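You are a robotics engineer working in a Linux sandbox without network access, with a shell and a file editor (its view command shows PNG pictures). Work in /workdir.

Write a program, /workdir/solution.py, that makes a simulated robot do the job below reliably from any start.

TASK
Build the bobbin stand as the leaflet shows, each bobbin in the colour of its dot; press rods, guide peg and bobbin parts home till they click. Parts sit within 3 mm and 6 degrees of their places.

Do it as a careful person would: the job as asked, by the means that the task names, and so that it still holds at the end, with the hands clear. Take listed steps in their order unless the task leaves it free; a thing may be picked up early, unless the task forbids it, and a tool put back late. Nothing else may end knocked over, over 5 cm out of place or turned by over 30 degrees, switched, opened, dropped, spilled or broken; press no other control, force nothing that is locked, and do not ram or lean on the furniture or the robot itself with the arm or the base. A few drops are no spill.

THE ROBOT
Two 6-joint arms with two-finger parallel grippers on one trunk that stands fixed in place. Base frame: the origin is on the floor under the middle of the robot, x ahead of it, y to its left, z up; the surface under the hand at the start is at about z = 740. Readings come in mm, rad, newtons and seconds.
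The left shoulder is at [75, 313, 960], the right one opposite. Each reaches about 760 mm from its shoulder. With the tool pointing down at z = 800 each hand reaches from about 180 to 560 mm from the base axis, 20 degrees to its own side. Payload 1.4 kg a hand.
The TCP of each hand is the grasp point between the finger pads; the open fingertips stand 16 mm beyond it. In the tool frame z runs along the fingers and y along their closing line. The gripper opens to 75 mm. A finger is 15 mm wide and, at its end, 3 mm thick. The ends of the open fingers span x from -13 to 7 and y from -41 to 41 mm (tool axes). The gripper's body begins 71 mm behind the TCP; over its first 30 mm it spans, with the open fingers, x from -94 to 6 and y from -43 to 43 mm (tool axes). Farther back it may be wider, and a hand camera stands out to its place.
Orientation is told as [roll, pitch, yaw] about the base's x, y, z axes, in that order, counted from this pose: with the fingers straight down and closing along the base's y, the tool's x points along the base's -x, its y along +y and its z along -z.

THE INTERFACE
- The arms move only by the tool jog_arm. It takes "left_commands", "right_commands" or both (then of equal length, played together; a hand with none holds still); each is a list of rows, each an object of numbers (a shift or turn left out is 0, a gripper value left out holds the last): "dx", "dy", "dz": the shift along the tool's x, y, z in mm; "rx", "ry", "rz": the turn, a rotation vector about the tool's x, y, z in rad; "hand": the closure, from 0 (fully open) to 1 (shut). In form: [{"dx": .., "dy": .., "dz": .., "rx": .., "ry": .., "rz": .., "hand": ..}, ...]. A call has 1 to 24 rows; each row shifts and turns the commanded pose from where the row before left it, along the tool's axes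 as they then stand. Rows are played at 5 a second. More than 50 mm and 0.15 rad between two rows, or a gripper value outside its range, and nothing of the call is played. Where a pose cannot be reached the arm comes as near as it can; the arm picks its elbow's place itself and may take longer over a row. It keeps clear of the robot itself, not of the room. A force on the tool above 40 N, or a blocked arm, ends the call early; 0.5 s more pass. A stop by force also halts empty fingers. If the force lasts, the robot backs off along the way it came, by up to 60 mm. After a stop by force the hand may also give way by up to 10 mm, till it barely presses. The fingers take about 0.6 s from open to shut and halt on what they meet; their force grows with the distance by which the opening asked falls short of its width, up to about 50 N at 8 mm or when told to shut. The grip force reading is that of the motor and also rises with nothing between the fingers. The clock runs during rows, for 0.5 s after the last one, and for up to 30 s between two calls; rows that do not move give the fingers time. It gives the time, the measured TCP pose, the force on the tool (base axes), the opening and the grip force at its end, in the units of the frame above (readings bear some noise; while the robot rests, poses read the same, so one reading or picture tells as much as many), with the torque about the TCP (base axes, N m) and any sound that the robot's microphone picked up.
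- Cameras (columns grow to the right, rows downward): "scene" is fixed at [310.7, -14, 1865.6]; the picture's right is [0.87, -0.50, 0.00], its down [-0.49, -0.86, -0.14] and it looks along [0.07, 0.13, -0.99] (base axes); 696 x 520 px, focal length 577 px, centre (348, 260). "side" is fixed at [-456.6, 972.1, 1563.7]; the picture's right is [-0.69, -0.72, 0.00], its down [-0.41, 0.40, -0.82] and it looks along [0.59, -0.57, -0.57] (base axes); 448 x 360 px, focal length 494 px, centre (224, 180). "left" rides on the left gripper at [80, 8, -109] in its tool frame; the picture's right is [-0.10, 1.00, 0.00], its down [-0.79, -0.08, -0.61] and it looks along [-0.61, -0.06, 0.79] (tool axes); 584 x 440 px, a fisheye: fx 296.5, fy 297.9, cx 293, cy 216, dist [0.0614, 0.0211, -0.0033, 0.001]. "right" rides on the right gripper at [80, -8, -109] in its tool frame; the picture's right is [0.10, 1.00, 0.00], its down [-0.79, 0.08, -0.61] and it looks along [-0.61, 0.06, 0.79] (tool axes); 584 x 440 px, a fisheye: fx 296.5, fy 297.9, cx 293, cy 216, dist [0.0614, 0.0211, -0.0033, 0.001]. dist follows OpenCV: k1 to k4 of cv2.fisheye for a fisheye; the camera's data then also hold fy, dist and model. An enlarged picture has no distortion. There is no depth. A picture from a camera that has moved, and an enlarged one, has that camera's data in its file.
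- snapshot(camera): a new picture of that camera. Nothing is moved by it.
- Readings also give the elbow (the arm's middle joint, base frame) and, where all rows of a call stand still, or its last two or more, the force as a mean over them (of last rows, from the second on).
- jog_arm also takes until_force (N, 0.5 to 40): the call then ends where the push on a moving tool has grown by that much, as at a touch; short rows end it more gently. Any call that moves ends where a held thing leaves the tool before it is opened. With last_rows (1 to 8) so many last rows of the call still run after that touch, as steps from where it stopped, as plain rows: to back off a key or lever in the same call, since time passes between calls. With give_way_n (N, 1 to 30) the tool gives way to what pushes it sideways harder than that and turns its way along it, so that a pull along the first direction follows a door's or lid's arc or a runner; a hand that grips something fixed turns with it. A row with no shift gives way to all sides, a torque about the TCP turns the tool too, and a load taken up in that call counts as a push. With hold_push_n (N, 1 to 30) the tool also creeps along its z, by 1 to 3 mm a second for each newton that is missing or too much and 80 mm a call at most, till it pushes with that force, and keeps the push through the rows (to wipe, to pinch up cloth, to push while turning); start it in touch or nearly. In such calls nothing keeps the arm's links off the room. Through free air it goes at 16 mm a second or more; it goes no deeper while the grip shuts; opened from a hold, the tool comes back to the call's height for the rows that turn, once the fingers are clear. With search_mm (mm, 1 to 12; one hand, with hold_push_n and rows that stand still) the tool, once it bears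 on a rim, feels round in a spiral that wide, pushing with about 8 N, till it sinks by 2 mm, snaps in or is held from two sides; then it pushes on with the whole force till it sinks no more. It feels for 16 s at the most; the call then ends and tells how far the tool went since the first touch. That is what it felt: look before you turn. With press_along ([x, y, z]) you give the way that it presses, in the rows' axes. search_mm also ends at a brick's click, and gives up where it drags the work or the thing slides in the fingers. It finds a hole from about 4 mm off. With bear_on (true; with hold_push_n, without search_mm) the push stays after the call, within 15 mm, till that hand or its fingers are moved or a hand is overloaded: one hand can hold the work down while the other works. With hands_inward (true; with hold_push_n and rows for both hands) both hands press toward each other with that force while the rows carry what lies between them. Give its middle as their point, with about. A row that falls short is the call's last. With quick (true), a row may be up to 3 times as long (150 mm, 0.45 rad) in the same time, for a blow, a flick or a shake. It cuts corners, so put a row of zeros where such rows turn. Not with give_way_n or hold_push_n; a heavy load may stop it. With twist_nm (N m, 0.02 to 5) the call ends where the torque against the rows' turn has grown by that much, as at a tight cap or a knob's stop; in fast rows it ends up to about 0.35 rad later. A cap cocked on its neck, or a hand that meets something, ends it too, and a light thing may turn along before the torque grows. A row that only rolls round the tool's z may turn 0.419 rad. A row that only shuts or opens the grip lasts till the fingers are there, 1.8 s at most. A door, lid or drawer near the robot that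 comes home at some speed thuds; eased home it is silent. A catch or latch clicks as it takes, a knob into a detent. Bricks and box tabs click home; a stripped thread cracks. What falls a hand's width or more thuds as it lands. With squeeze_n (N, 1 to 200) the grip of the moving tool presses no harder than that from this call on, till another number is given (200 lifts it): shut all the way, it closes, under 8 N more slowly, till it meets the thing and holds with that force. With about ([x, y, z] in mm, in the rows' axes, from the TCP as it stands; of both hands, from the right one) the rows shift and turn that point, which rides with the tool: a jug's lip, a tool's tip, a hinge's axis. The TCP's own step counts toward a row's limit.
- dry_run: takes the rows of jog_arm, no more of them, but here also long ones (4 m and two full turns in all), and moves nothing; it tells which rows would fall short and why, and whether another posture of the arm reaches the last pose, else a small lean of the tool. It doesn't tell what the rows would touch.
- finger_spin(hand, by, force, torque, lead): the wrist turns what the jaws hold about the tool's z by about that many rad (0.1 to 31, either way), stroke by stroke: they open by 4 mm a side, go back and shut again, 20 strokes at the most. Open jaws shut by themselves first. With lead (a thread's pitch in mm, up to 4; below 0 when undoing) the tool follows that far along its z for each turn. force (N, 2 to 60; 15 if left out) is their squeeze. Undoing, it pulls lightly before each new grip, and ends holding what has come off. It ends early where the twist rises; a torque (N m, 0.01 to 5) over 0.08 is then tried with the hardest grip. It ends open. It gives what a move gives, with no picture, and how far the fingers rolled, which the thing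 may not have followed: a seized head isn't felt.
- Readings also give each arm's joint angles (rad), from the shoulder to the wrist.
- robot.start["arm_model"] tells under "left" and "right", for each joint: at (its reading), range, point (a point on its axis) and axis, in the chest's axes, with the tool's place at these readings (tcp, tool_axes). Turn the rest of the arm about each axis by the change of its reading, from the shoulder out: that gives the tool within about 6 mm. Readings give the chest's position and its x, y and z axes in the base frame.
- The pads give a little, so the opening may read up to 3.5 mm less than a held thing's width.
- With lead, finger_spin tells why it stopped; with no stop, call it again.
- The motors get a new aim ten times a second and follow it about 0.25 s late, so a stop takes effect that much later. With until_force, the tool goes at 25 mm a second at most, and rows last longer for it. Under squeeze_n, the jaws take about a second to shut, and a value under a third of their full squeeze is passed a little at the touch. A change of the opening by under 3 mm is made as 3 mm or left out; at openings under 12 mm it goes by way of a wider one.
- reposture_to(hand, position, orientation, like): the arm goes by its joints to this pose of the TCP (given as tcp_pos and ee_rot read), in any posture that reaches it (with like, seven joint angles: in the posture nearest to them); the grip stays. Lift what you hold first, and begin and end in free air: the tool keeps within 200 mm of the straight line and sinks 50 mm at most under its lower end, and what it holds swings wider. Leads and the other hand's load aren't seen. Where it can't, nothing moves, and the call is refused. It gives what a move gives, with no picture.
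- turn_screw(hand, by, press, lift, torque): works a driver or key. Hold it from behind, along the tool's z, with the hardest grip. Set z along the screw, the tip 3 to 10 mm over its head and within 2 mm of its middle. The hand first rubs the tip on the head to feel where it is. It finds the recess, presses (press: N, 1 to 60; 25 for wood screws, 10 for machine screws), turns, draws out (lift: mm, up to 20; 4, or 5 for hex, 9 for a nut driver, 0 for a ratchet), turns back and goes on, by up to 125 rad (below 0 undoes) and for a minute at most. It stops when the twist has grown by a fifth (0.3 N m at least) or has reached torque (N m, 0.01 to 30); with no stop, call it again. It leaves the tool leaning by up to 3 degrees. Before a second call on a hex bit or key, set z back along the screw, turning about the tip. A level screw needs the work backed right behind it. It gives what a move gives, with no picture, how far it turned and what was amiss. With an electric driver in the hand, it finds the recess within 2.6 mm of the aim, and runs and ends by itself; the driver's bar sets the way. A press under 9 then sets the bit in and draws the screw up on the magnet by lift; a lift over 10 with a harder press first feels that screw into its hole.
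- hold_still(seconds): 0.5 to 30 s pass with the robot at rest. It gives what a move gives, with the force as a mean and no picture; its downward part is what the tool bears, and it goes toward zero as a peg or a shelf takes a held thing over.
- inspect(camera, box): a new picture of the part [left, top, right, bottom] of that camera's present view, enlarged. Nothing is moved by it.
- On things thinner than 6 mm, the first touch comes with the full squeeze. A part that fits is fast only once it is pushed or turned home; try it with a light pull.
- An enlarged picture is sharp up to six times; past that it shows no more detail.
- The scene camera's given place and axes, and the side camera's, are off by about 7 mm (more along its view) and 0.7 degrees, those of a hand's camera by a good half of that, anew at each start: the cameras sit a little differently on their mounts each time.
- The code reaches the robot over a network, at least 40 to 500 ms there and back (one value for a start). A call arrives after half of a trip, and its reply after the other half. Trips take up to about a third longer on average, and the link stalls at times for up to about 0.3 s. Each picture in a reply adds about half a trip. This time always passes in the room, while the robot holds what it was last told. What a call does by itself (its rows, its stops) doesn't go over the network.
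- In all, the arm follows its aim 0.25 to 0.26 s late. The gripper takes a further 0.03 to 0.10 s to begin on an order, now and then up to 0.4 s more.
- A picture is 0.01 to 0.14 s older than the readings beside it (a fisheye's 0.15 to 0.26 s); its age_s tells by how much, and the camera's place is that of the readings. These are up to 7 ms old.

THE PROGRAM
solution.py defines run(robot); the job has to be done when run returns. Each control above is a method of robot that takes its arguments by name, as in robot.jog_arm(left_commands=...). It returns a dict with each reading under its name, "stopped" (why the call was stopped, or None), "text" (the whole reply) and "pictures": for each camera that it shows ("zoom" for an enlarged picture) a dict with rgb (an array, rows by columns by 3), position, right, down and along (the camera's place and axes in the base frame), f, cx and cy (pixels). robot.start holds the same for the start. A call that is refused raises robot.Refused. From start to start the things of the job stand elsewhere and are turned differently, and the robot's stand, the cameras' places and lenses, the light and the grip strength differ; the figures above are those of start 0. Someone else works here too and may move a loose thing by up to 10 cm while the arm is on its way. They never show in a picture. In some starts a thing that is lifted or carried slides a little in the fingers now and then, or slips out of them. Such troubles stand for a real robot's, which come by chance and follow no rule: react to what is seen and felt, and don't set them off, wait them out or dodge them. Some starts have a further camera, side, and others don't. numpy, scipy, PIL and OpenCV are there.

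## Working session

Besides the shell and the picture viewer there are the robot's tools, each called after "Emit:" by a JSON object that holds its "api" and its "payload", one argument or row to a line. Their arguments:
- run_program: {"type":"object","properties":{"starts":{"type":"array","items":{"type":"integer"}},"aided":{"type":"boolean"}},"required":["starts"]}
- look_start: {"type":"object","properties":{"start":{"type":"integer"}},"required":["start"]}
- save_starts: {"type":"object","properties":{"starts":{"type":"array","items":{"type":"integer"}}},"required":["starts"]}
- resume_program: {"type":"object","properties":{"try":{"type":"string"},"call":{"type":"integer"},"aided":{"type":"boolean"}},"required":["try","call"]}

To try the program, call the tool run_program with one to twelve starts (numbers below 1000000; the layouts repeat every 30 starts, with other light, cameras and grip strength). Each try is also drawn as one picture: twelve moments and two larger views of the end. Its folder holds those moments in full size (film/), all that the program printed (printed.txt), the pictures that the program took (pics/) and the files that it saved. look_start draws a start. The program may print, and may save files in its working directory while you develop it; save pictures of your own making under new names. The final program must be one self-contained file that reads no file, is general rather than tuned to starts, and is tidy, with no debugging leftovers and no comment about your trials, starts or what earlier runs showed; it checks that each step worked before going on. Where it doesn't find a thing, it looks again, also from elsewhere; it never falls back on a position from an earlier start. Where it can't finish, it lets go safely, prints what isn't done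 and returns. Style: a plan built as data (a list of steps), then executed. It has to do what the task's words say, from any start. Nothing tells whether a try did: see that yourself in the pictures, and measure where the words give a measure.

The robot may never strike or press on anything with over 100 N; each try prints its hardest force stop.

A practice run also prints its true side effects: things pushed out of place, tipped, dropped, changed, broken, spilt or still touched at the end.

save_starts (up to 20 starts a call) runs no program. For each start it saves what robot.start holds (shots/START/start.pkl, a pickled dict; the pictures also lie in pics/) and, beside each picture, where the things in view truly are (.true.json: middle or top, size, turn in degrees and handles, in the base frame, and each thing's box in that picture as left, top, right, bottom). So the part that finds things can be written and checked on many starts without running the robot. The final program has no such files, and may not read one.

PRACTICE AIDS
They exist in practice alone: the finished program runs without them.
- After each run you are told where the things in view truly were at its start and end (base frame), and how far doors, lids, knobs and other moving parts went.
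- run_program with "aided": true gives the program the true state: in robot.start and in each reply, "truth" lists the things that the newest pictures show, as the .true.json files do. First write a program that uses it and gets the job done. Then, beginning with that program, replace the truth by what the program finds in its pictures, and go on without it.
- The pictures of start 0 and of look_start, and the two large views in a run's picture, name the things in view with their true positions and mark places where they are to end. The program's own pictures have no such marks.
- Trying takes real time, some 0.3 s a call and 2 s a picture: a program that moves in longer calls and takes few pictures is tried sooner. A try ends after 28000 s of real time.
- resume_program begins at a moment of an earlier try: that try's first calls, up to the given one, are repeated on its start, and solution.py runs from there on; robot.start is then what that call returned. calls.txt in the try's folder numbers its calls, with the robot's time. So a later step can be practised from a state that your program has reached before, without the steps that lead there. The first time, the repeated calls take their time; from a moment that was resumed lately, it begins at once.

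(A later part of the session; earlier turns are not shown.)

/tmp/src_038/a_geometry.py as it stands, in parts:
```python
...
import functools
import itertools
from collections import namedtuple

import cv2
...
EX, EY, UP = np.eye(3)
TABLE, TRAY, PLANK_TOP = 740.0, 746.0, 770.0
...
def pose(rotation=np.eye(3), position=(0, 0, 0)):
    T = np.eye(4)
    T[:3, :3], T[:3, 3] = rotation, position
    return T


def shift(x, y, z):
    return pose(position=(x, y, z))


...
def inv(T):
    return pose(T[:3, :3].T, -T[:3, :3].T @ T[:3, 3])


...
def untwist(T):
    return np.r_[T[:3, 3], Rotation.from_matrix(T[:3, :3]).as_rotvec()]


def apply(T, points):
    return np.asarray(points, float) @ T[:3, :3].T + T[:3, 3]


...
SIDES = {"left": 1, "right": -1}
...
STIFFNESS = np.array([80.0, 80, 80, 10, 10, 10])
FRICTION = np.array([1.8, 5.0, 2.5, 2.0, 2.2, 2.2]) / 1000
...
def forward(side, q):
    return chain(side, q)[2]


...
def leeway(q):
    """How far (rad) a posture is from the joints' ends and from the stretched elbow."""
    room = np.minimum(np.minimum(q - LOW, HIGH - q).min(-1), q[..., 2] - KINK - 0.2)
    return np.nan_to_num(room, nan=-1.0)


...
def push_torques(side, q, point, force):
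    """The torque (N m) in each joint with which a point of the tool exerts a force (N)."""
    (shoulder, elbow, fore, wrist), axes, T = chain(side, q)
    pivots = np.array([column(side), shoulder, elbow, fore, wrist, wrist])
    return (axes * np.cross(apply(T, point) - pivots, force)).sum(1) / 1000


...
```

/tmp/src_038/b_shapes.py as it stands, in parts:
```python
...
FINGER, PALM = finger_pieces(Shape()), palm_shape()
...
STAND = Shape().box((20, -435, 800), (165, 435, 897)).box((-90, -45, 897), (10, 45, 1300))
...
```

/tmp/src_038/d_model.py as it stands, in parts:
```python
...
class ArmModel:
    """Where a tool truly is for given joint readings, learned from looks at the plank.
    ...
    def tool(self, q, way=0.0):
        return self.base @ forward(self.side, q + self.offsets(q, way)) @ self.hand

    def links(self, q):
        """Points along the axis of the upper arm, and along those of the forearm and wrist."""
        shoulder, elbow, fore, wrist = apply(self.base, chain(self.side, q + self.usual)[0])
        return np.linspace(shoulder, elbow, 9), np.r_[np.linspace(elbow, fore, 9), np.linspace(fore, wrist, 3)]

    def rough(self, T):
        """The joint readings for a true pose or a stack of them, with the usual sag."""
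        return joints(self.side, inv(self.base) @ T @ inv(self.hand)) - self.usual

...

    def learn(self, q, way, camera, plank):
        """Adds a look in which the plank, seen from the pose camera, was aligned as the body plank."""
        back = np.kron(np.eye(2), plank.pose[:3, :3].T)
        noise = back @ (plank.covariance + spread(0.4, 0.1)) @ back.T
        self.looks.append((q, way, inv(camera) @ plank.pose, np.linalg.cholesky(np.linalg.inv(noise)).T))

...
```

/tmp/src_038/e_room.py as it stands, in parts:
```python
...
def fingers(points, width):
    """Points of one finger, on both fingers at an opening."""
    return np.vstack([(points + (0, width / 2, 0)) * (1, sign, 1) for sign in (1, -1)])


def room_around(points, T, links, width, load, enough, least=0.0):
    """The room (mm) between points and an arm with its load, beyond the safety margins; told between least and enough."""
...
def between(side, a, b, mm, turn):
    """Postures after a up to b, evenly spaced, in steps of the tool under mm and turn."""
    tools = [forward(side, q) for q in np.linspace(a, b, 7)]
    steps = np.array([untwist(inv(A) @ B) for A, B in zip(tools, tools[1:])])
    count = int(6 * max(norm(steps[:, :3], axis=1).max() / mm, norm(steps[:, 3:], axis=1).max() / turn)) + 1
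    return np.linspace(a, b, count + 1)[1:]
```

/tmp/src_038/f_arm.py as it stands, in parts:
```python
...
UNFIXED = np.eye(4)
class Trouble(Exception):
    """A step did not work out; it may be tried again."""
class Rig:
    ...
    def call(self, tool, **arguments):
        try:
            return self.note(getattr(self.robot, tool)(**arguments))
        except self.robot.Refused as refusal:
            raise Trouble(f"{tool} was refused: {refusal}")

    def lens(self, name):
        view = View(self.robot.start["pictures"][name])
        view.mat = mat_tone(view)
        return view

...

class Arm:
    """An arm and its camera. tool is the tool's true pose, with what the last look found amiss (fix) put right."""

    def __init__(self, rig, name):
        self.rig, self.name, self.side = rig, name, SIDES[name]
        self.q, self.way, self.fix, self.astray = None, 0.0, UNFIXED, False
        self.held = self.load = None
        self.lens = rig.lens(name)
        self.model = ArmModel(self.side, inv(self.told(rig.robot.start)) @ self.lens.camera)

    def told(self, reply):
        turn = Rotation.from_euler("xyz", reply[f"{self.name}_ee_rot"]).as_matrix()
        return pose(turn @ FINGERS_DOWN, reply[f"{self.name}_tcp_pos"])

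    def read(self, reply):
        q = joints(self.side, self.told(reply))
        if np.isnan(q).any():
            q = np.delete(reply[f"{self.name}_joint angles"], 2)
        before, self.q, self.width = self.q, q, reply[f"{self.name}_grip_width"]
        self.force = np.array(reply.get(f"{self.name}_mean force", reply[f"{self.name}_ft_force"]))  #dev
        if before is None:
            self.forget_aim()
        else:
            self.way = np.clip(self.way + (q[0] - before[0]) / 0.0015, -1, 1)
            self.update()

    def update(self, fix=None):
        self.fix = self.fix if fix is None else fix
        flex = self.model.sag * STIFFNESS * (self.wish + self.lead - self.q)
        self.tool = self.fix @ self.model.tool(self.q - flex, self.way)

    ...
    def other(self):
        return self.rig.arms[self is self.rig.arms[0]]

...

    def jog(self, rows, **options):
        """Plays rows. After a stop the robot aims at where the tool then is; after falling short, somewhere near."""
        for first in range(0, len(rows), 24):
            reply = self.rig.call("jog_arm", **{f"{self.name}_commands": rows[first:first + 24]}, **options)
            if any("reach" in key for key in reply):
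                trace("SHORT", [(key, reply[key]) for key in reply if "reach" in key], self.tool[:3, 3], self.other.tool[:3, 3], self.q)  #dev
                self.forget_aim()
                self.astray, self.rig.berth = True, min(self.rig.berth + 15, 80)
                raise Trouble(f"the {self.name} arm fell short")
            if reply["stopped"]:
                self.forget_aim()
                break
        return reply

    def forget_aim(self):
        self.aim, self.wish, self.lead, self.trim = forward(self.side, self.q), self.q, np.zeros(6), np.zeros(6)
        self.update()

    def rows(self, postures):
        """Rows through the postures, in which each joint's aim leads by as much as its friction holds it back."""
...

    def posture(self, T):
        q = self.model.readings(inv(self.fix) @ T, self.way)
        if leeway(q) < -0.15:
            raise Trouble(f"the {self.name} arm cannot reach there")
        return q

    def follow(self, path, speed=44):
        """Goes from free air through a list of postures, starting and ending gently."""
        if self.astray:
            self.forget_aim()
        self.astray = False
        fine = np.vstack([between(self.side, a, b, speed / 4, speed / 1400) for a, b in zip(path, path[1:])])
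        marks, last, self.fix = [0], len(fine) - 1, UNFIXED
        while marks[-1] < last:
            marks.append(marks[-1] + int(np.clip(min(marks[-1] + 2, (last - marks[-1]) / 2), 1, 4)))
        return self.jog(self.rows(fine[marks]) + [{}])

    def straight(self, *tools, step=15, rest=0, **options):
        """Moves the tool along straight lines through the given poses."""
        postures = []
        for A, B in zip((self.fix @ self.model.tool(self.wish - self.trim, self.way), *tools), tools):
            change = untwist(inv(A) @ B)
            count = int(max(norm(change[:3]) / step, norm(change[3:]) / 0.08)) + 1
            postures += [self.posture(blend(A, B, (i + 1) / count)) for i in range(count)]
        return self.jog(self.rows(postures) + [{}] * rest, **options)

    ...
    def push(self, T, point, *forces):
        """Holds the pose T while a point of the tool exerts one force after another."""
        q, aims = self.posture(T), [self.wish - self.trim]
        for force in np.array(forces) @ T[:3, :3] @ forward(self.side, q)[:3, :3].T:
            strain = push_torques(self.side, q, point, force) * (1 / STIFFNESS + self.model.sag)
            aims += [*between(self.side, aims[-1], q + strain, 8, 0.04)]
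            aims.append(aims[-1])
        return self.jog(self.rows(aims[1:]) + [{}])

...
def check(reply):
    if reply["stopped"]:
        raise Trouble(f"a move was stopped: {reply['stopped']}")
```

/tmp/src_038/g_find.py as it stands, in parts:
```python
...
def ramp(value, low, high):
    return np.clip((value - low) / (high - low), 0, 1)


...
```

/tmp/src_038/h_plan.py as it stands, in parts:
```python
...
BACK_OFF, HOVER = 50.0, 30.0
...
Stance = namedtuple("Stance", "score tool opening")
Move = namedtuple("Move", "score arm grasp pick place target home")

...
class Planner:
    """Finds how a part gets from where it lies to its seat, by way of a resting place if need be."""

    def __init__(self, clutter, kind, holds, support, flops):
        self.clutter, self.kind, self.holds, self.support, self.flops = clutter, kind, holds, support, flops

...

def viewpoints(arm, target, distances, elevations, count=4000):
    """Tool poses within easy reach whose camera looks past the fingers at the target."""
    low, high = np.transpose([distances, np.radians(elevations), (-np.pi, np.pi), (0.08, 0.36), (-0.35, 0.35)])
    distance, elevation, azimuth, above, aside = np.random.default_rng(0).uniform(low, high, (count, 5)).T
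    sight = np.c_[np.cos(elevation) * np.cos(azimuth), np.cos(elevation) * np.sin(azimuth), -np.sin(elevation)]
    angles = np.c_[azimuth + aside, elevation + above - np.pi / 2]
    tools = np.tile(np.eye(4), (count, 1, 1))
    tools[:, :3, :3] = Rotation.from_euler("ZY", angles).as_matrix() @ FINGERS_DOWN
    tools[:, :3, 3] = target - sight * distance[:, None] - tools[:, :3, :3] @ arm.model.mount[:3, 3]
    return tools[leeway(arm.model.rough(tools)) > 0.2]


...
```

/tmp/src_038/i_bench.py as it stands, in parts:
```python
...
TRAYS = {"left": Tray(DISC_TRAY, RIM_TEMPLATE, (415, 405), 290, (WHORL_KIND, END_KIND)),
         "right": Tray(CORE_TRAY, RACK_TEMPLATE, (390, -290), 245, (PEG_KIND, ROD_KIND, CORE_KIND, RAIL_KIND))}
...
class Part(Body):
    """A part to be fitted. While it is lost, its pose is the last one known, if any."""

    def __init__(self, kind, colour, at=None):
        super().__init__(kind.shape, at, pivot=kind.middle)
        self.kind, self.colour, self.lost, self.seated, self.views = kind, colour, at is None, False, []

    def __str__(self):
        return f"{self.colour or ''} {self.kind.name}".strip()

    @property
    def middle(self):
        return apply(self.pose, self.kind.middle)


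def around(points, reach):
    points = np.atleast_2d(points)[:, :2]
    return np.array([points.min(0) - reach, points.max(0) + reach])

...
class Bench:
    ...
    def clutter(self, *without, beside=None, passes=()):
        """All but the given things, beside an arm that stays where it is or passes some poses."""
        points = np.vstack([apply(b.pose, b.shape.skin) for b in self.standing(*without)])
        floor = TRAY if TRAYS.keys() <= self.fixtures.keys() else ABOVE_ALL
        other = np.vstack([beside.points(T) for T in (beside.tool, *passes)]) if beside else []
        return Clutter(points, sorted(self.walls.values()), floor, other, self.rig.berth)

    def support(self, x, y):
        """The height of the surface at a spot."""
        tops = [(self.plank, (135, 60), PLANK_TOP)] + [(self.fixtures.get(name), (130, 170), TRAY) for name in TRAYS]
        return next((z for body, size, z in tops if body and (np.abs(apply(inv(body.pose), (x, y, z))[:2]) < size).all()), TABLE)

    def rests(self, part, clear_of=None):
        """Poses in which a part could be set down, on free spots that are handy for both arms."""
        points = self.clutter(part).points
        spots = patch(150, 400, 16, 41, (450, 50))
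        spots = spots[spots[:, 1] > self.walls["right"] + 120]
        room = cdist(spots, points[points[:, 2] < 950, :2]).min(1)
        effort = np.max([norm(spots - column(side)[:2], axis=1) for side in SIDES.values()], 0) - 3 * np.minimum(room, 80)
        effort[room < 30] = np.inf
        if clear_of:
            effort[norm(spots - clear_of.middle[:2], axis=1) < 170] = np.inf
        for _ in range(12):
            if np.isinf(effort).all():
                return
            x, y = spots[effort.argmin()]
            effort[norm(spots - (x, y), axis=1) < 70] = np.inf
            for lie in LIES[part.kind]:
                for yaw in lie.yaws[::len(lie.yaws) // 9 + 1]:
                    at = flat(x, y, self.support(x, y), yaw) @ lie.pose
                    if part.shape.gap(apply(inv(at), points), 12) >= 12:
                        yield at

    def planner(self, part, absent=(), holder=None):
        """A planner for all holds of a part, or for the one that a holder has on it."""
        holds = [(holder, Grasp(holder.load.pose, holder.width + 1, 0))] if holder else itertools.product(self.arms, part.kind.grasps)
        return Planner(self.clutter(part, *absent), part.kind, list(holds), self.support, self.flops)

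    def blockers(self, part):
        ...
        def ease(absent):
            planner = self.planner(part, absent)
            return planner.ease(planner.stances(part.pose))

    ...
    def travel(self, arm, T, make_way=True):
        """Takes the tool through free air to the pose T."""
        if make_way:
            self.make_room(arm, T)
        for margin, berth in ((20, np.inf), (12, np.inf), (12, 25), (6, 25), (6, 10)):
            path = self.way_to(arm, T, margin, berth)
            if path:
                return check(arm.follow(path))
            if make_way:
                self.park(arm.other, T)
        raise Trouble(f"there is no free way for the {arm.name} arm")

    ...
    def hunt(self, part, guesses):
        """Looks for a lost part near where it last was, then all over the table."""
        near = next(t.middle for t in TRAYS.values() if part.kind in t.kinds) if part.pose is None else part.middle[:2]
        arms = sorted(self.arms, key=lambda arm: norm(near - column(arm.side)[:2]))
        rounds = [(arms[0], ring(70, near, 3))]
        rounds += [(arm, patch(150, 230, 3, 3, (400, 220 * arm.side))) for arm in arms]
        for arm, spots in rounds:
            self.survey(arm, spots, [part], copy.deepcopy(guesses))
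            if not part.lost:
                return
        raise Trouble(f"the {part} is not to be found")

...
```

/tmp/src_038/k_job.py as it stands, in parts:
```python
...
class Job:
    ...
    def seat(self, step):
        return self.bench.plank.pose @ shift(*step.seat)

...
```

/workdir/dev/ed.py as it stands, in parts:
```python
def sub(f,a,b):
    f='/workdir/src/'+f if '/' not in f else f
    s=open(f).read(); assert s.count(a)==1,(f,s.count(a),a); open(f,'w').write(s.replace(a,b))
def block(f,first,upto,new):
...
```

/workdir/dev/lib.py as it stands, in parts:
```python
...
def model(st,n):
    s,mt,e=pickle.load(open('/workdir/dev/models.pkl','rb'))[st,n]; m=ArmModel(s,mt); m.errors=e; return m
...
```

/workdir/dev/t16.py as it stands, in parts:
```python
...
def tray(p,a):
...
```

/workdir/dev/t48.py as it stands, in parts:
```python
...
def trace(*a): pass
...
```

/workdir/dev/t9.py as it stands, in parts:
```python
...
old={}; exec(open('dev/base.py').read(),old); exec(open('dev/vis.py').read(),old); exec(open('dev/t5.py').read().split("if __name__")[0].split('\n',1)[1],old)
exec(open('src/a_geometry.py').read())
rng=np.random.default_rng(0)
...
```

View /workdir/runs/038_start1/film.png

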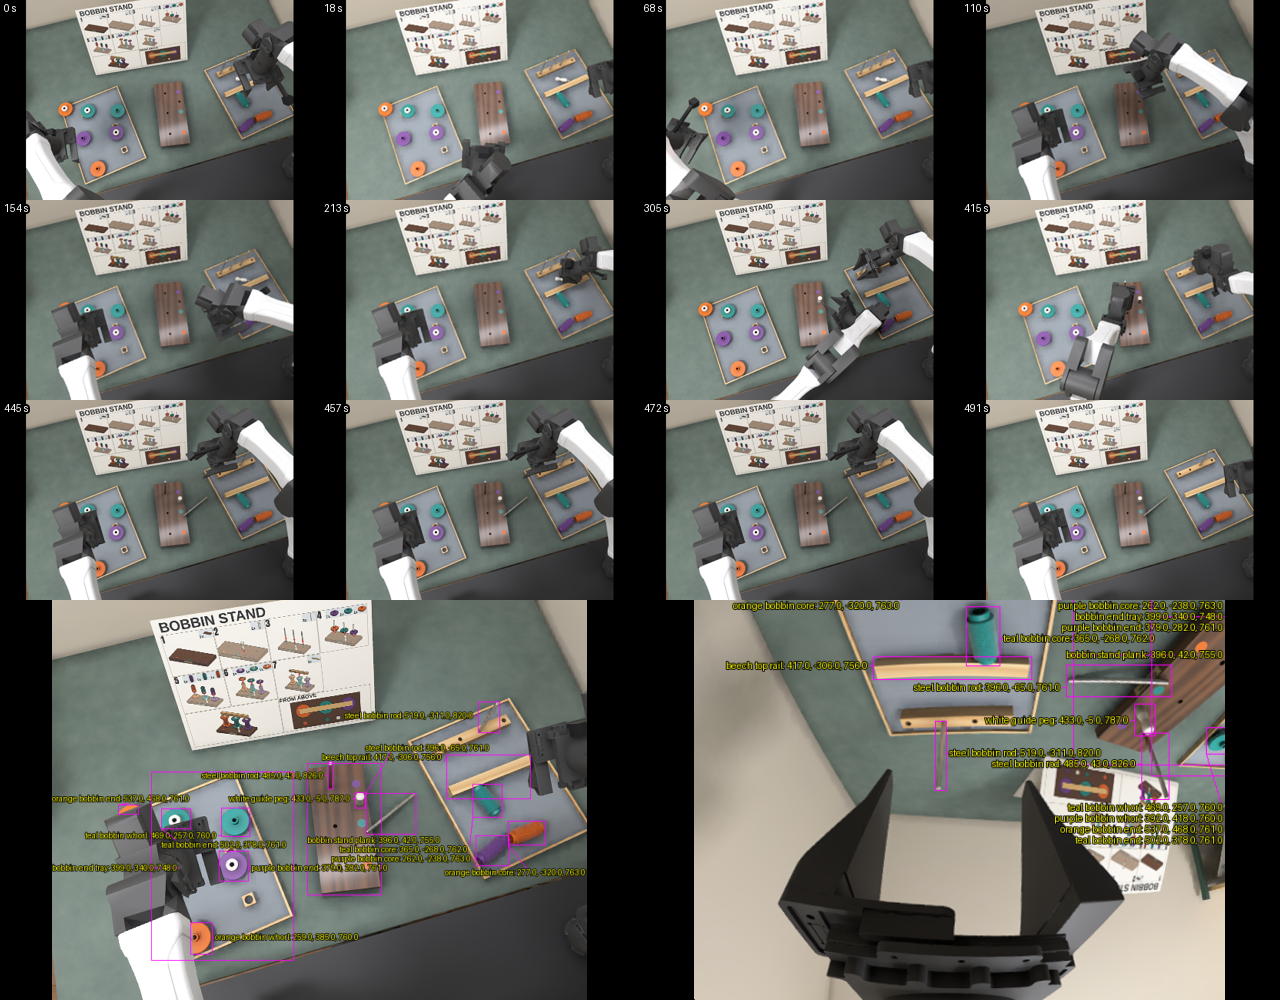

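```bash
cd /workdir && cat dev/ed.py; cat dev/fake.py; cat dev/t33.py | head -50; cat build.py; cat dev/trace.py
```

```text
def sub(f,a,b):
    f='/workdir/src/'+f if '/' not in f else f
    s=open(f).read(); assert s.count(a)==1,(f,s.count(a),a); open(f,'w').write(s.replace(a,b))
def block(f,first,upto,new):
    f='/workdir/src/'+f; s=open(f).read(); a=s.index(first); b=s.index(upto,a+1) if upto else len(s); open(f,'w').write(s[:a]+new+s[b:])
# offline smoke test: ideal arms, no vision, no contact
exec(open('dev/lib.py').read()); exec(open('dev/trace.py').read()); exec(open('dev/xt.py').read())
from truth import things
import traceback, builtins
TR=[]
def trace(*a): TR.append(a)
def checkpoint(j): pass
def show(*a): pass
class Fake:
    class Refused(Exception): pass
    def __init__(s,st):
        s.start=pickle.load(open(f'shots/{st}/start.pkl','rb')); s.T={n:readT(s.start,n) for n in SIDES}; s.w={n:75. for n in SIDES}; s.t=0; s.n=0
    def jog_arm(s,**k):
        s.n+=1
        for n in SIDES:
            for r in k.get(n+'_commands',[]):
                v=np.array([r.get(c,0) for c in ("dx","dy","dz","rx","ry","rz")]); s.t+=.2
                if norm(v[:3])>50 or norm(v[3:])>.15: raise s.Refused(f'row too long {v}')
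                s.T[n]=s.T[n]@twist(v)
                if 'hand' in r: s.w[n]=75*(1-r['hand']) if r['hand']<1 else s.job.errand.move.grasp.width-1
        s.t+=.7; out=dict(time=s.t,stopped=None)
        for n in SIDES: out.update({n+'_tcp_pos':s.T[n][:3,3],n+'_ee_rot':Rotation.from_matrix(s.T[n][:3,:3]@FINGERS_DOWN).as_euler('xyz'),n+'_grip_width':s.w[n],n+'_ft_force':[0,0,0],n+'_joint angles':np.zeros(7)})
        return out
FRICTION=FRICTION*0
Bench.find_plank=lambda s: False
Bench.look_round=Bench.sharpen=Hand.feel=lambda *a: None
def measure(s,part,at,focus): p=Body(part.shape,at); p.match=1; return p
Bench.measure=measure
def hunt(s,part,guesses): part.lost=False
Bench.hunt=hunt
def push(s,T,point,*forces):
    f=-forces[-1][2]
    if f>=12 or s.held.kind is END_KIND and f==4 and np.random.rand()<.4: s.rig.clicks+=1
    return dict(stopped=None)
Arm.push=push
def layout(s):
    r=Fake(s); T=things(s); job=r.job=Job(r); b=job.bench; b.parts=[]
    if s==0: T.append(dict(name='bobbin core tray',centre=[328,-178,755],yaw=-93))
    b.plank=Body(PLANK,true_pose([t for t in T if 'plank' in t['name']][0])); b.rig.look=lambda *a: b.scene; b.find_leaflet()
    for t in T:
        k=true_kind(t['name'])
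        if k: b.parts.append(Part(k,t['name'].split()[0] if k in (WHORL_KIND,CORE_KIND,END_KIND) else None,true_pose(t)))
        elif 'tray' in t['name']: n='right' if 'core' in t['name'] else 'left'; b.fixtures[n]=Body(TRAYS[n].shape,true_pose(t))
    if 'right' not in b.fixtures:
        rods=np.array([p.middle for p in b.parts if p.kind is ROD_KIND]); rods=rods[np.argsort(-rods[:,1])]; y=heading(rods[-1]-rods[0]); b.fixtures['right']=Body(CORE_TRAY,flat(*rods[1,:2],740,y)@shift(30,-120,0))
    if 'left' not in b.fixtures:
        P=np.array([p.middle for p in b.parts if p.kind in (WHORL_KIND,END_KIND)]); b.fixtures['left']=Body(DISC_TRAY,flat(*(P.min(0)+P.max(0))[:2]/2,740,np.pi/2))
    for n in SIDES: b.walls[n]=SIDES[n]*max(SIDES[n]*b.fixtures[n].pose[1,3]+TRAYS[n].wall,420)
    for st in PLAN:
        if sum(suits(p,st) for p in b.parts)<sum(x.kind is st.kind and x.colour==st.colour for x in PLAN):
            p=Part(st.kind,st.colour,job.seat(st)); job.todo.remove(st)
    return r,job
if __name__=='__main__':
  for s in map(int,sys.argv[1:]):
    TR.clear(); r,job=layout(s); t0=time.process_time(); lines=[]
    def print(*a): lines.append(' '.join(map(str,a)))
    try: job.work()
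    except Trouble as t: lines.append('GIVE UP '+str(t))
    except Exception: traceback.print_exc()
    job.stand_clear()
    hopes=[a[1] for a in TR if a[0]=='watch']
    builtins.print(s,'cpu',round(time.process_time()-t0),'t',round(r.t),'jogs',r.n,'todo',len(job.todo),'watch',len(hopes),np.percentile(hopes,[0,10,50]).round(1),[l for l in lines if not l.startswith('seated')],flush=True)
# offline planner test on the saved layouts
exec(open('dev/lib.py').read()); exec(open('dev/trace.py').read())
from truth import things
def trace(*a): pass
class R: pass
tl=lambda T: round(np.degrees(np.arctan2(-T[2,0],-T[2,2])))
for s in map(int,sys.argv[1:]):
    r=R(); r.start=pickle.load(open(f'shots/{s}/start.pkl','rb')); T=things(s); rng=np.random.default_rng(s)
    if s==0: T.append(dict(name='bobbin core tray',centre=[328,-178,755],yaw=-93))
    b=Bench(Rig(r),[]); b.plank=Body(PLANK,true_pose([t for t in T if 'plank' in t['name']][0])); b.rig.look=lambda *a: b.scene; b.find_leaflet()
    for t in T:
        k=true_kind(t['name'])
        if k: b.parts.append(Part(k,t['name'].split()[0] if k in (WHORL_KIND,CORE_KIND,END_KIND) else None,true_pose(t)))
        elif 'tray' in t['name']: n='right' if 'core' in t['name'] else 'left'; b.fixtures[n]=Body(TRAYS[n].shape,true_pose(t)); b.walls[n]=t["centre"][1]+SIDES[n]*TRAYS[n].wall
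    if 'right' not in b.fixtures:
        rods=np.array([p.middle for p in b.parts if p.kind is ROD_KIND]); 
        if len(rods)<3: print(s,'no right tray'); continue
        rods=rods[np.argsort(-rods[:,1])]; y=heading(rods[-1]-rods[0]); M=flat(*rods[1,:2],740,y)@shift(30,-120,0); b.fixtures['right']=Body(CORE_TRAY,M); b.walls['right']=M[1,3]-245
    out=[]; t0=time.time()
    for st in PLAN:
        c=[p for p in b.parts if p.kind is st.kind and p.colour==st.colour and not p.seated]
        seat=b.plank.pose@shift(*st.seat)
        if not c: out.append('?'); p=Part(st.kind,st.colour,seat); p.seated=True; b.parts.append(p); continue
        p=max(c,key=lambda p:p.middle[1]); txt=''
        rise=lambda st: st.gates[0]-st.seat[2]+HOVER
        for _ in range(7):
            t=time.time(); P=b.planner(p); m=P.first_move(P.stances(p.pose),seat,rise(st),b.rests(p)); who=p
            if not m:
                B=b.blockers(p); txt+='['+','.join(map(str,B))+']'
                for who in B:
                    s2=next(x for x in PLAN if x.kind is who.kind and x.colour==who.colour); P=b.planner(who)
                    m=P.by_rest(P.stances(who.pose),b.plank.pose@shift(*s2.seat),rise(s2),b.rests(who,p))
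                    if m: break
            if not m: txt+='NONE'; break
            txt+=f"{m.arm.name[0].upper()}{tl(m.pick.tool)}/{tl(m.place.tool)}{'e' if m.grasp.width>50 else ''}({m.score:.0f}{',%ds'%(time.time()-t) if time.time()-t>5 else ''})"
            if m.target is seat: break
            who.pose=m.target; txt+='>'
        if '>' in txt or 'NONE' in txt or m.score<-3.5 or st.kind is PEG_KIND: out.append(p.kind.name[:2]+':'+txt)
        if st.kind is END_KIND and m:
            a=m.arm; a.held,a.load,a.width=p,Load(p.shape,m.grasp.pose),22.3; g=Guide(Hand(b,a),st,m.place.tool@m.grasp.pose); out.append(f'E{tl(m.place.tool)}:{np.degrees(g.free_turn(1)):.0f}/{np.degrees(g.free_turn(-1)):.0f}'); a.held=a.load=None; a.width=75
        p.pose=seat; p.seated=True
    print(s,round(time.time()-t0),' '.join(out),flush=True)
#!/usr/bin/env python3
"""build.py [final | dev files...]: concatenates src/ into solution.py"""
import glob, sys
text=''.join(open(f).read() for f in sorted(glob.glob('/workdir/src/[a-z]*_*.py')))
if sys.argv[1:]==['final']:
    text=''.join(l for l in text.splitlines(True) if not l.rstrip().endswith('#dev'))
else:
    text+='\n'+open('/workdir/dev/trace.py').read()+''.join('\n'+open(f).read() for f in sys.argv[1:])
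compile(text,'solution.py','exec'); open('/workdir/solution.py','w').write(text); print(len(text.splitlines()),'lines')
import pickle, time
np.set_printoptions(precision=2, suppress=True, linewidth=170)
def deg(v): return np.r_[v[:3],np.degrees(v[3:])]
def trace(*a):
    with open('trace.txt','a') as f: print(*[round(x,2) if isinstance(x,float) else x for x in a],file=f)
def draw(v,bodies,k=1,col=None,box=None):
    im=cv2.resize(np.clip(v.rgb[...,::-1],0,255).astype(np.uint8),None,fx=k,fy=k,interpolation=cv2.INTER_CUBIC)
    for i,b in enumerate(bodies):
        if b.spread is None or not (b.shape.rings or b.shape.lines or b.shape.flanks): continue
        P,u,n,g=visible_edges(v,b,bodies)
        for p in u: cv2.circle(im,tuple(int(x*16) for x in (p+.5)*k-.5),12,col or [(0,255,0),(255,255,0),(0,255,255),(0,0,255)][i%4],-1,cv2.LINE_AA,4)
    return im
SHOT=[0]
def show(tag,views,bodies):
    SHOT[0]+=1; trace('   pic',SHOT[0]); ims=[draw(v,bodies) for v in views]; H=max(i.shape[0] for i in ims)
    if len(ims)>4: ims=[cv2.resize(i,None,fx=.7,fy=.7,interpolation=cv2.INTER_AREA) for i in ims]; H=ims[0].shape[0]
    cv2.imwrite(f'v{SHOT[0]:03d}_{tag.replace(" ","_")}.jpg',np.hstack([np.pad(i,((0,H-i.shape[0]),(0,0),(0,0))) for i in ims]),[1,88])
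def true_pose(t):
    n=t['name']; c=np.array(t['centre']); y=np.radians(t['yaw'])
    if 'plank' in n: return flat(*c[:2],770,y)
    if 'tray' in n: return flat(*c[:2],740,y)
    return flat(*c,y)@pose(rot(-EX*np.radians(t['tilt'])))@shift(0,0,-t['size'][2]/2)
def true_kind(n):
    return next((k for k in (ROD_KIND,CORE_KIND,PEG_KIND,WHORL_KIND,END_KIND,RAIL_KIND) if n.endswith(k.name)),None)
LOG=[]
```

```bash
cd /workdir && cat > /tmp/e1.py <<'E'
import sys; sys.path.insert(0,'/workdir/dev')
from ed import *
sub('a_geometry.py','import itertools\n','import itertools\nimport re\n')
# ---- model
sub('d_model.py','''    def learn(self, q, way''','''    def strained(self, q, point, force):
        """The posture to aim at for a point of the tool to exert a force (N) in the posture q."""
        return q + push_torques(self.side, q, point, force) * (1 / STIFFNESS + self.sag)

    def learn(self, q, way''')
# ---- arm
block('f_arm.py','class Arm:','    def told(','''class Arm:
    """An arm and its camera. tool is the tool's true pose, with what the last look found amiss (fix) put right.

    The robot aims at the posture wish + lead, where lead makes up for the joints' friction.
    """

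    def __init__(self, rig, name):
        self.rig, self.name, self.side = rig, name, SIDES[name]
        self.q, self.way, self.fix = None, 0.0, UNFIXED
        self.held = self.load = None
        self.lens = rig.lens(name)
        self.model = ArmModel(self.side, inv(self.told(rig.robot.start)) @ self.lens.camera)

''')
sub('f_arm.py','''        if before is None:
            self.forget_aim()''','''        if before is None:
            self.rebase(np.zeros(6))''')
block('f_arm.py','    def jog(self','    def posture(','''    def rebase(self, lead):
        """Takes the posture that the arm has for the one that it was sent to."""
        self.wish, self.lead, self.trim = self.q, lead, np.zeros(6)
        self.update()

    def jog(self, rows, **options):
        reply = self.rig.call("jog_arm", **{f"{self.name}_commands": rows}, **options)
        if reply["stopped"]:
            self.rebase(np.zeros(6))
        return reply

    def play(self, postures, rest=0, **options):
        """Moves through postures and rests for some rows. A row that falls short leaves the aim somewhere along it."""
        postures = np.array([*postures, *[postures[-1]] * rest]) + self.trim
        for first in range(0, len(postures), 24):
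            wishes, leads = [self.wish, *postures[first:first + 24]], [self.lead]
            for change in np.diff(wishes, axis=0):
                leads.append(np.clip(leads[-1] + 1.5 * change, -FRICTION, FRICTION))
            aims = [forward(self.side, q) for q in np.add(wishes, leads)]
            steps = [untwist(inv(A) @ B).round(6).tolist() for A, B in zip(aims, aims[1:])]
            reply = self.jog([dict(zip(("dx", "dy", "dz", "rx", "ry", "rz"), step)) for step in steps], **options)
            if reply["stopped"]:
                break
            shortfall = "".join(str(reply[key]) for key in reply if "reach" in key)
            row = int(re.findall(r"\\d+", shortfall + " 1")[0])
            self.wish, self.lead = (np.mean(wishes[row - 1:row + 1], 0), leads[row]) if shortfall else (wishes[-1], leads[-1])
            self.update()
            if shortfall:
                trace("SHORT", shortfall, self.tool[:3, 3], self.other.tool[:3, 3], self.q)  #dev
                self.rig.berth = min(self.rig.berth + 15 * ("other arm" in shortfall), 80)
                raise Trouble(f"the {self.name} arm fell short")
        return reply

''')
block('f_arm.py','    def follow(','    def straight(','''    def follow(self, path, speed=44):
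        """Goes through free air along a list of postures, starting and ending gently."""
        fine = np.vstack([between(self.side, a, b, speed / 4, speed / 1400) for a, b in zip(path, path[1:])])
        marks, last, self.fix = [0], len(fine) - 1, UNFIXED
        while marks[-1] < last:
            marks.append(marks[-1] + int(np.clip(min(marks[-1] + 2, (last - marks[-1]) / 2), 1, 4)))
        self.rebase(self.lead)
        check(self.play(fine[marks], rest=1))
        trace("  followed", (1000 * (self.wish - self.q)).round())  #dev
        self.rebase(self.lead)

''')
sub('f_arm.py','return self.jog(self.rows(postures) + [{}] * rest, **options)','return self.play(postures, rest, **options)')
sub('f_arm.py','''            strain = push_torques(self.side, q, point, force) * (1 / STIFFNESS + self.model.sag)
            aims += [*between(self.side, aims[-1], q + strain, 8, 0.04)]
            aims.append(aims[-1])
        return self.jog(self.rows(aims[1:]) + [{}])''','''            aims += [*between(self.side, aims[-1], self.model.strained(q, point, force), 8, 0.04)]
            aims.append(aims[-1])
        return self.play(aims[1:], rest=1)''')
sub('i_bench.py','return check(arm.follow(path))','return arm.follow(path)')
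sub('i_bench.py','                check(arm.follow(path))','                arm.follow(path)')
# ---- planner
sub('h_plan.py','''Move = namedtuple("Move", "score arm grasp pick place target home")''','''Move = namedtuple("Move", "score arm grasp pick place target")
# A pose of a part, how far it has to go straight up from there, and the force (N) that presses it if this is its seat.
Spot = namedtuple("Spot", "pose rise force", defaults=(0,))''')
block('h_plan.py','    def __init__(self, clutter, kind, holds','def viewpoints(','''    def __init__(self, bench, clutter, kind, holds):
        self.bench, self.clutter, self.kind, self.holds = bench, clutter, kind, holds

    def stance(self, arm, hold, spot):
        """The best way for an arm to hold a part at a spot, or None."""
        tools = spot.pose @ self.kind.turns @ inv(hold.pose)
        lean = np.abs(tools[:, 2, 1])
        lowest = (tools[:, 2, :3] @ fingers(FINGER.corners, hold.width).T).min(1) + tools[:, 2, 3]
        tools = tools[(lean < 0.6) & (lowest > self.clutter.floor)]
        if not len(tools):
            return None
        lifts = np.linspace(0, spot.rise, int(spot.rise / 25) + 2)
        paths = np.stack([shift(0, 0, up) @ tools for up in lifts] + [tools @ shift(0, 0, -BACK_OFF * k) for k in (0.5, 1)], 1)
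        postures = arm.model.rough(paths)
        room = leeway(postures).min(1)
        wring = np.nan_to_num((postures[:, 0, 4] - np.pi / 2) ** 2 + 0.3 * postures[:, 0, 5] ** 2)
        hopes = 6 * np.minimum(room - 0.35, 0) - 0.3 * wring - 8 * tools[:, 2, 1] ** 2
        for flop in self.bench.flops:
            hopes -= 1.5 * np.exp(-(((tools - flop) / (0.5, 0.5, 0.5, 40)) ** 2).sum((1, 2)))
        best = None
        for i in sorted(np.flatnonzero(room > 0.06), key=lambda i: -hopes[i]):
            for spare, cost in ((24, 0), (14, 0.3), (8, 0.8)):
                if best and hopes[i] - cost <= best.score:
                    break
                slack, opening = 6.0, min(hold.width + spare, 75)
                for k, T in enumerate(paths[i]):
                    if slack > 0:
                        slack = self.clutter.slack(arm.model, T, hold.width if 0 < k < len(lifts) else opening, enough=slack, graze=9)
                score = hopes[i] - cost - 1.5 * (1 - slack / 6) ** 2
                if slack > 0 and spot.force:
                    score -= ramp(self.bench.room_to_press(arm, tools[i], hold.pose[:3, 3], 0.85 * spot.force), 3, -15) * 2
                if slack > 0 and (not best or score > best.score):
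                    best = Stance(score, tools[i], opening)
        return best

    def stances(self, spot, among=None):
        """The stance for each of the holds that has one at a spot."""
        lowest = apply(spot.pose, self.kind.shape.corners)[:, 2].min()
        self.clutter.floor = min(self.bench.support(*apply(spot.pose, self.kind.middle)[:2]), TRAY, lowest)
        found = {i: self.stance(*self.holds[i], spot) for i in (range(len(self.holds)) if among is None else among)}
        return {i: s for i, s in found.items() if s}

    def ease(self, stances):
        return max((s.score + self.holds[i][1].merit for i, s in stances.items()), default=-np.inf)

    def move(self, picks, places, target):
        moves = [Move(self.holds[i][1].merit + picks[i].score + places[i].score, *self.holds[i], picks[i], places[i], target)
                 for i in picks.keys() & places.keys()]
        return max(moves, key=lambda m: m.score, default=None)

    def direct(self, picks, target):
        return self.move(picks, self.stances(target, picks), target)

    def by_rest(self, picks, seat, rests):
        """The move to the best resting place, scored with the move from there to the seat, or None."""
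        places, best = self.stances(seat), None
        if not (picks and places):
            return None
        ideal = self.ease(picks) + self.ease(places)
        for count, rest in enumerate(rests):
            if best and best.score > ideal - 0.5 - count / 10:
                break
            first = self.direct(picks, rest)
            second = first and self.direct(places, rest)
            if second and (not best or first.score + second.score > best.score):
                best = first._replace(score=first.score + second.score)
        return best

    def first_move(self, picks, seat, rests):
        """The first move on the best way to the seat, or None."""
        move = self.direct(picks, seat)
        if move and move.score > -4.5:
            return move
        detour = self.by_rest(picks, seat, rests)
        return detour if not move or detour and detour.score - 1 > move.score else move


''')
# ---- bench
sub('i_bench.py','''    """A part to be fitted. While it is lost, its pose is the last one known, if any."""
''','''    """A part to be fitted. While it is lost, its pose is the last one known, if any; near is where it is sought first."""
''')
sub('i_bench.py','''False, []

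    def __str__''','''False, []
        self.near = next(tray.middle for tray in TRAYS.values() if kind in tray.kinds)

    def __str__''')
sub('i_bench.py','''        return apply(self.pose, self.kind.middle)
''','''        return apply(self.pose, self.kind.middle)

    @property
    def spot(self):
        return Spot(self.pose, self.kind.lift)
''')
sub('i_bench.py','''        near = next(t.middle for t in TRAYS.values() if part.kind in t.kinds) if part.pose is None else part.middle[:2]''','''        near = part.near if part.pose is None else part.middle[:2]''')
sub('i_bench.py','''        """Poses in which a part could be set down, on free spots that are handy for both arms."""''','''        """Free spots on which a part could be set down and that are handy for both arms."""''')
sub('i_bench.py','                        yield at\n','                        yield Spot(at, part.kind.lift)\n')
sub('i_bench.py','return Planner(self.clutter(part, *absent), part.kind, list(holds), self.support, self.flops)','return Planner(self, self.clutter(part, *absent), part.kind, list(holds))')
sub('i_bench.py','planner.ease(planner.stances(part.pose))','planner.ease(planner.stances(part.spot))')
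sub('i_bench.py','''    def rests(self''','''    def room_to_press(self, arm, T, point, force):
        """The room (mm) that is left to the robot's body by the pose to aim at for pressing down with a force."""
        q = arm.model.strained(arm.model.rough(T), point, -force * UP)
        body = apply(self.fixtures["stand"].pose, STAND.skin)
        return min(room_around(body, arm.model.tool(q), arm.model.links(q)[1], 30, None, 10, -30) + 4, 300 * leeway(q))

    def rests(self''')
E
python /tmp/e1.py && grep -n 'astray\|forget_aim\|\.home\|\.rows(' src/*
```

```text
src/k_job.py:68:            trace("===", str(part), move.arm.name, move.score, tilt_of(move.pick.tool), tilt_of(move.place.tool), "seat" if move.home else "rest", self.bench.rig.reply["time"])  #dev
src/k_job.py:74:        place = self.stance = self.place_for(move, self.seat(step) if move.home else move.target, rise(step) if move.home else None)
src/k_job.py:77:        elif move.home:
src/k_job.py:181:        if self.errand and self.errand.move.arm.astray:
```

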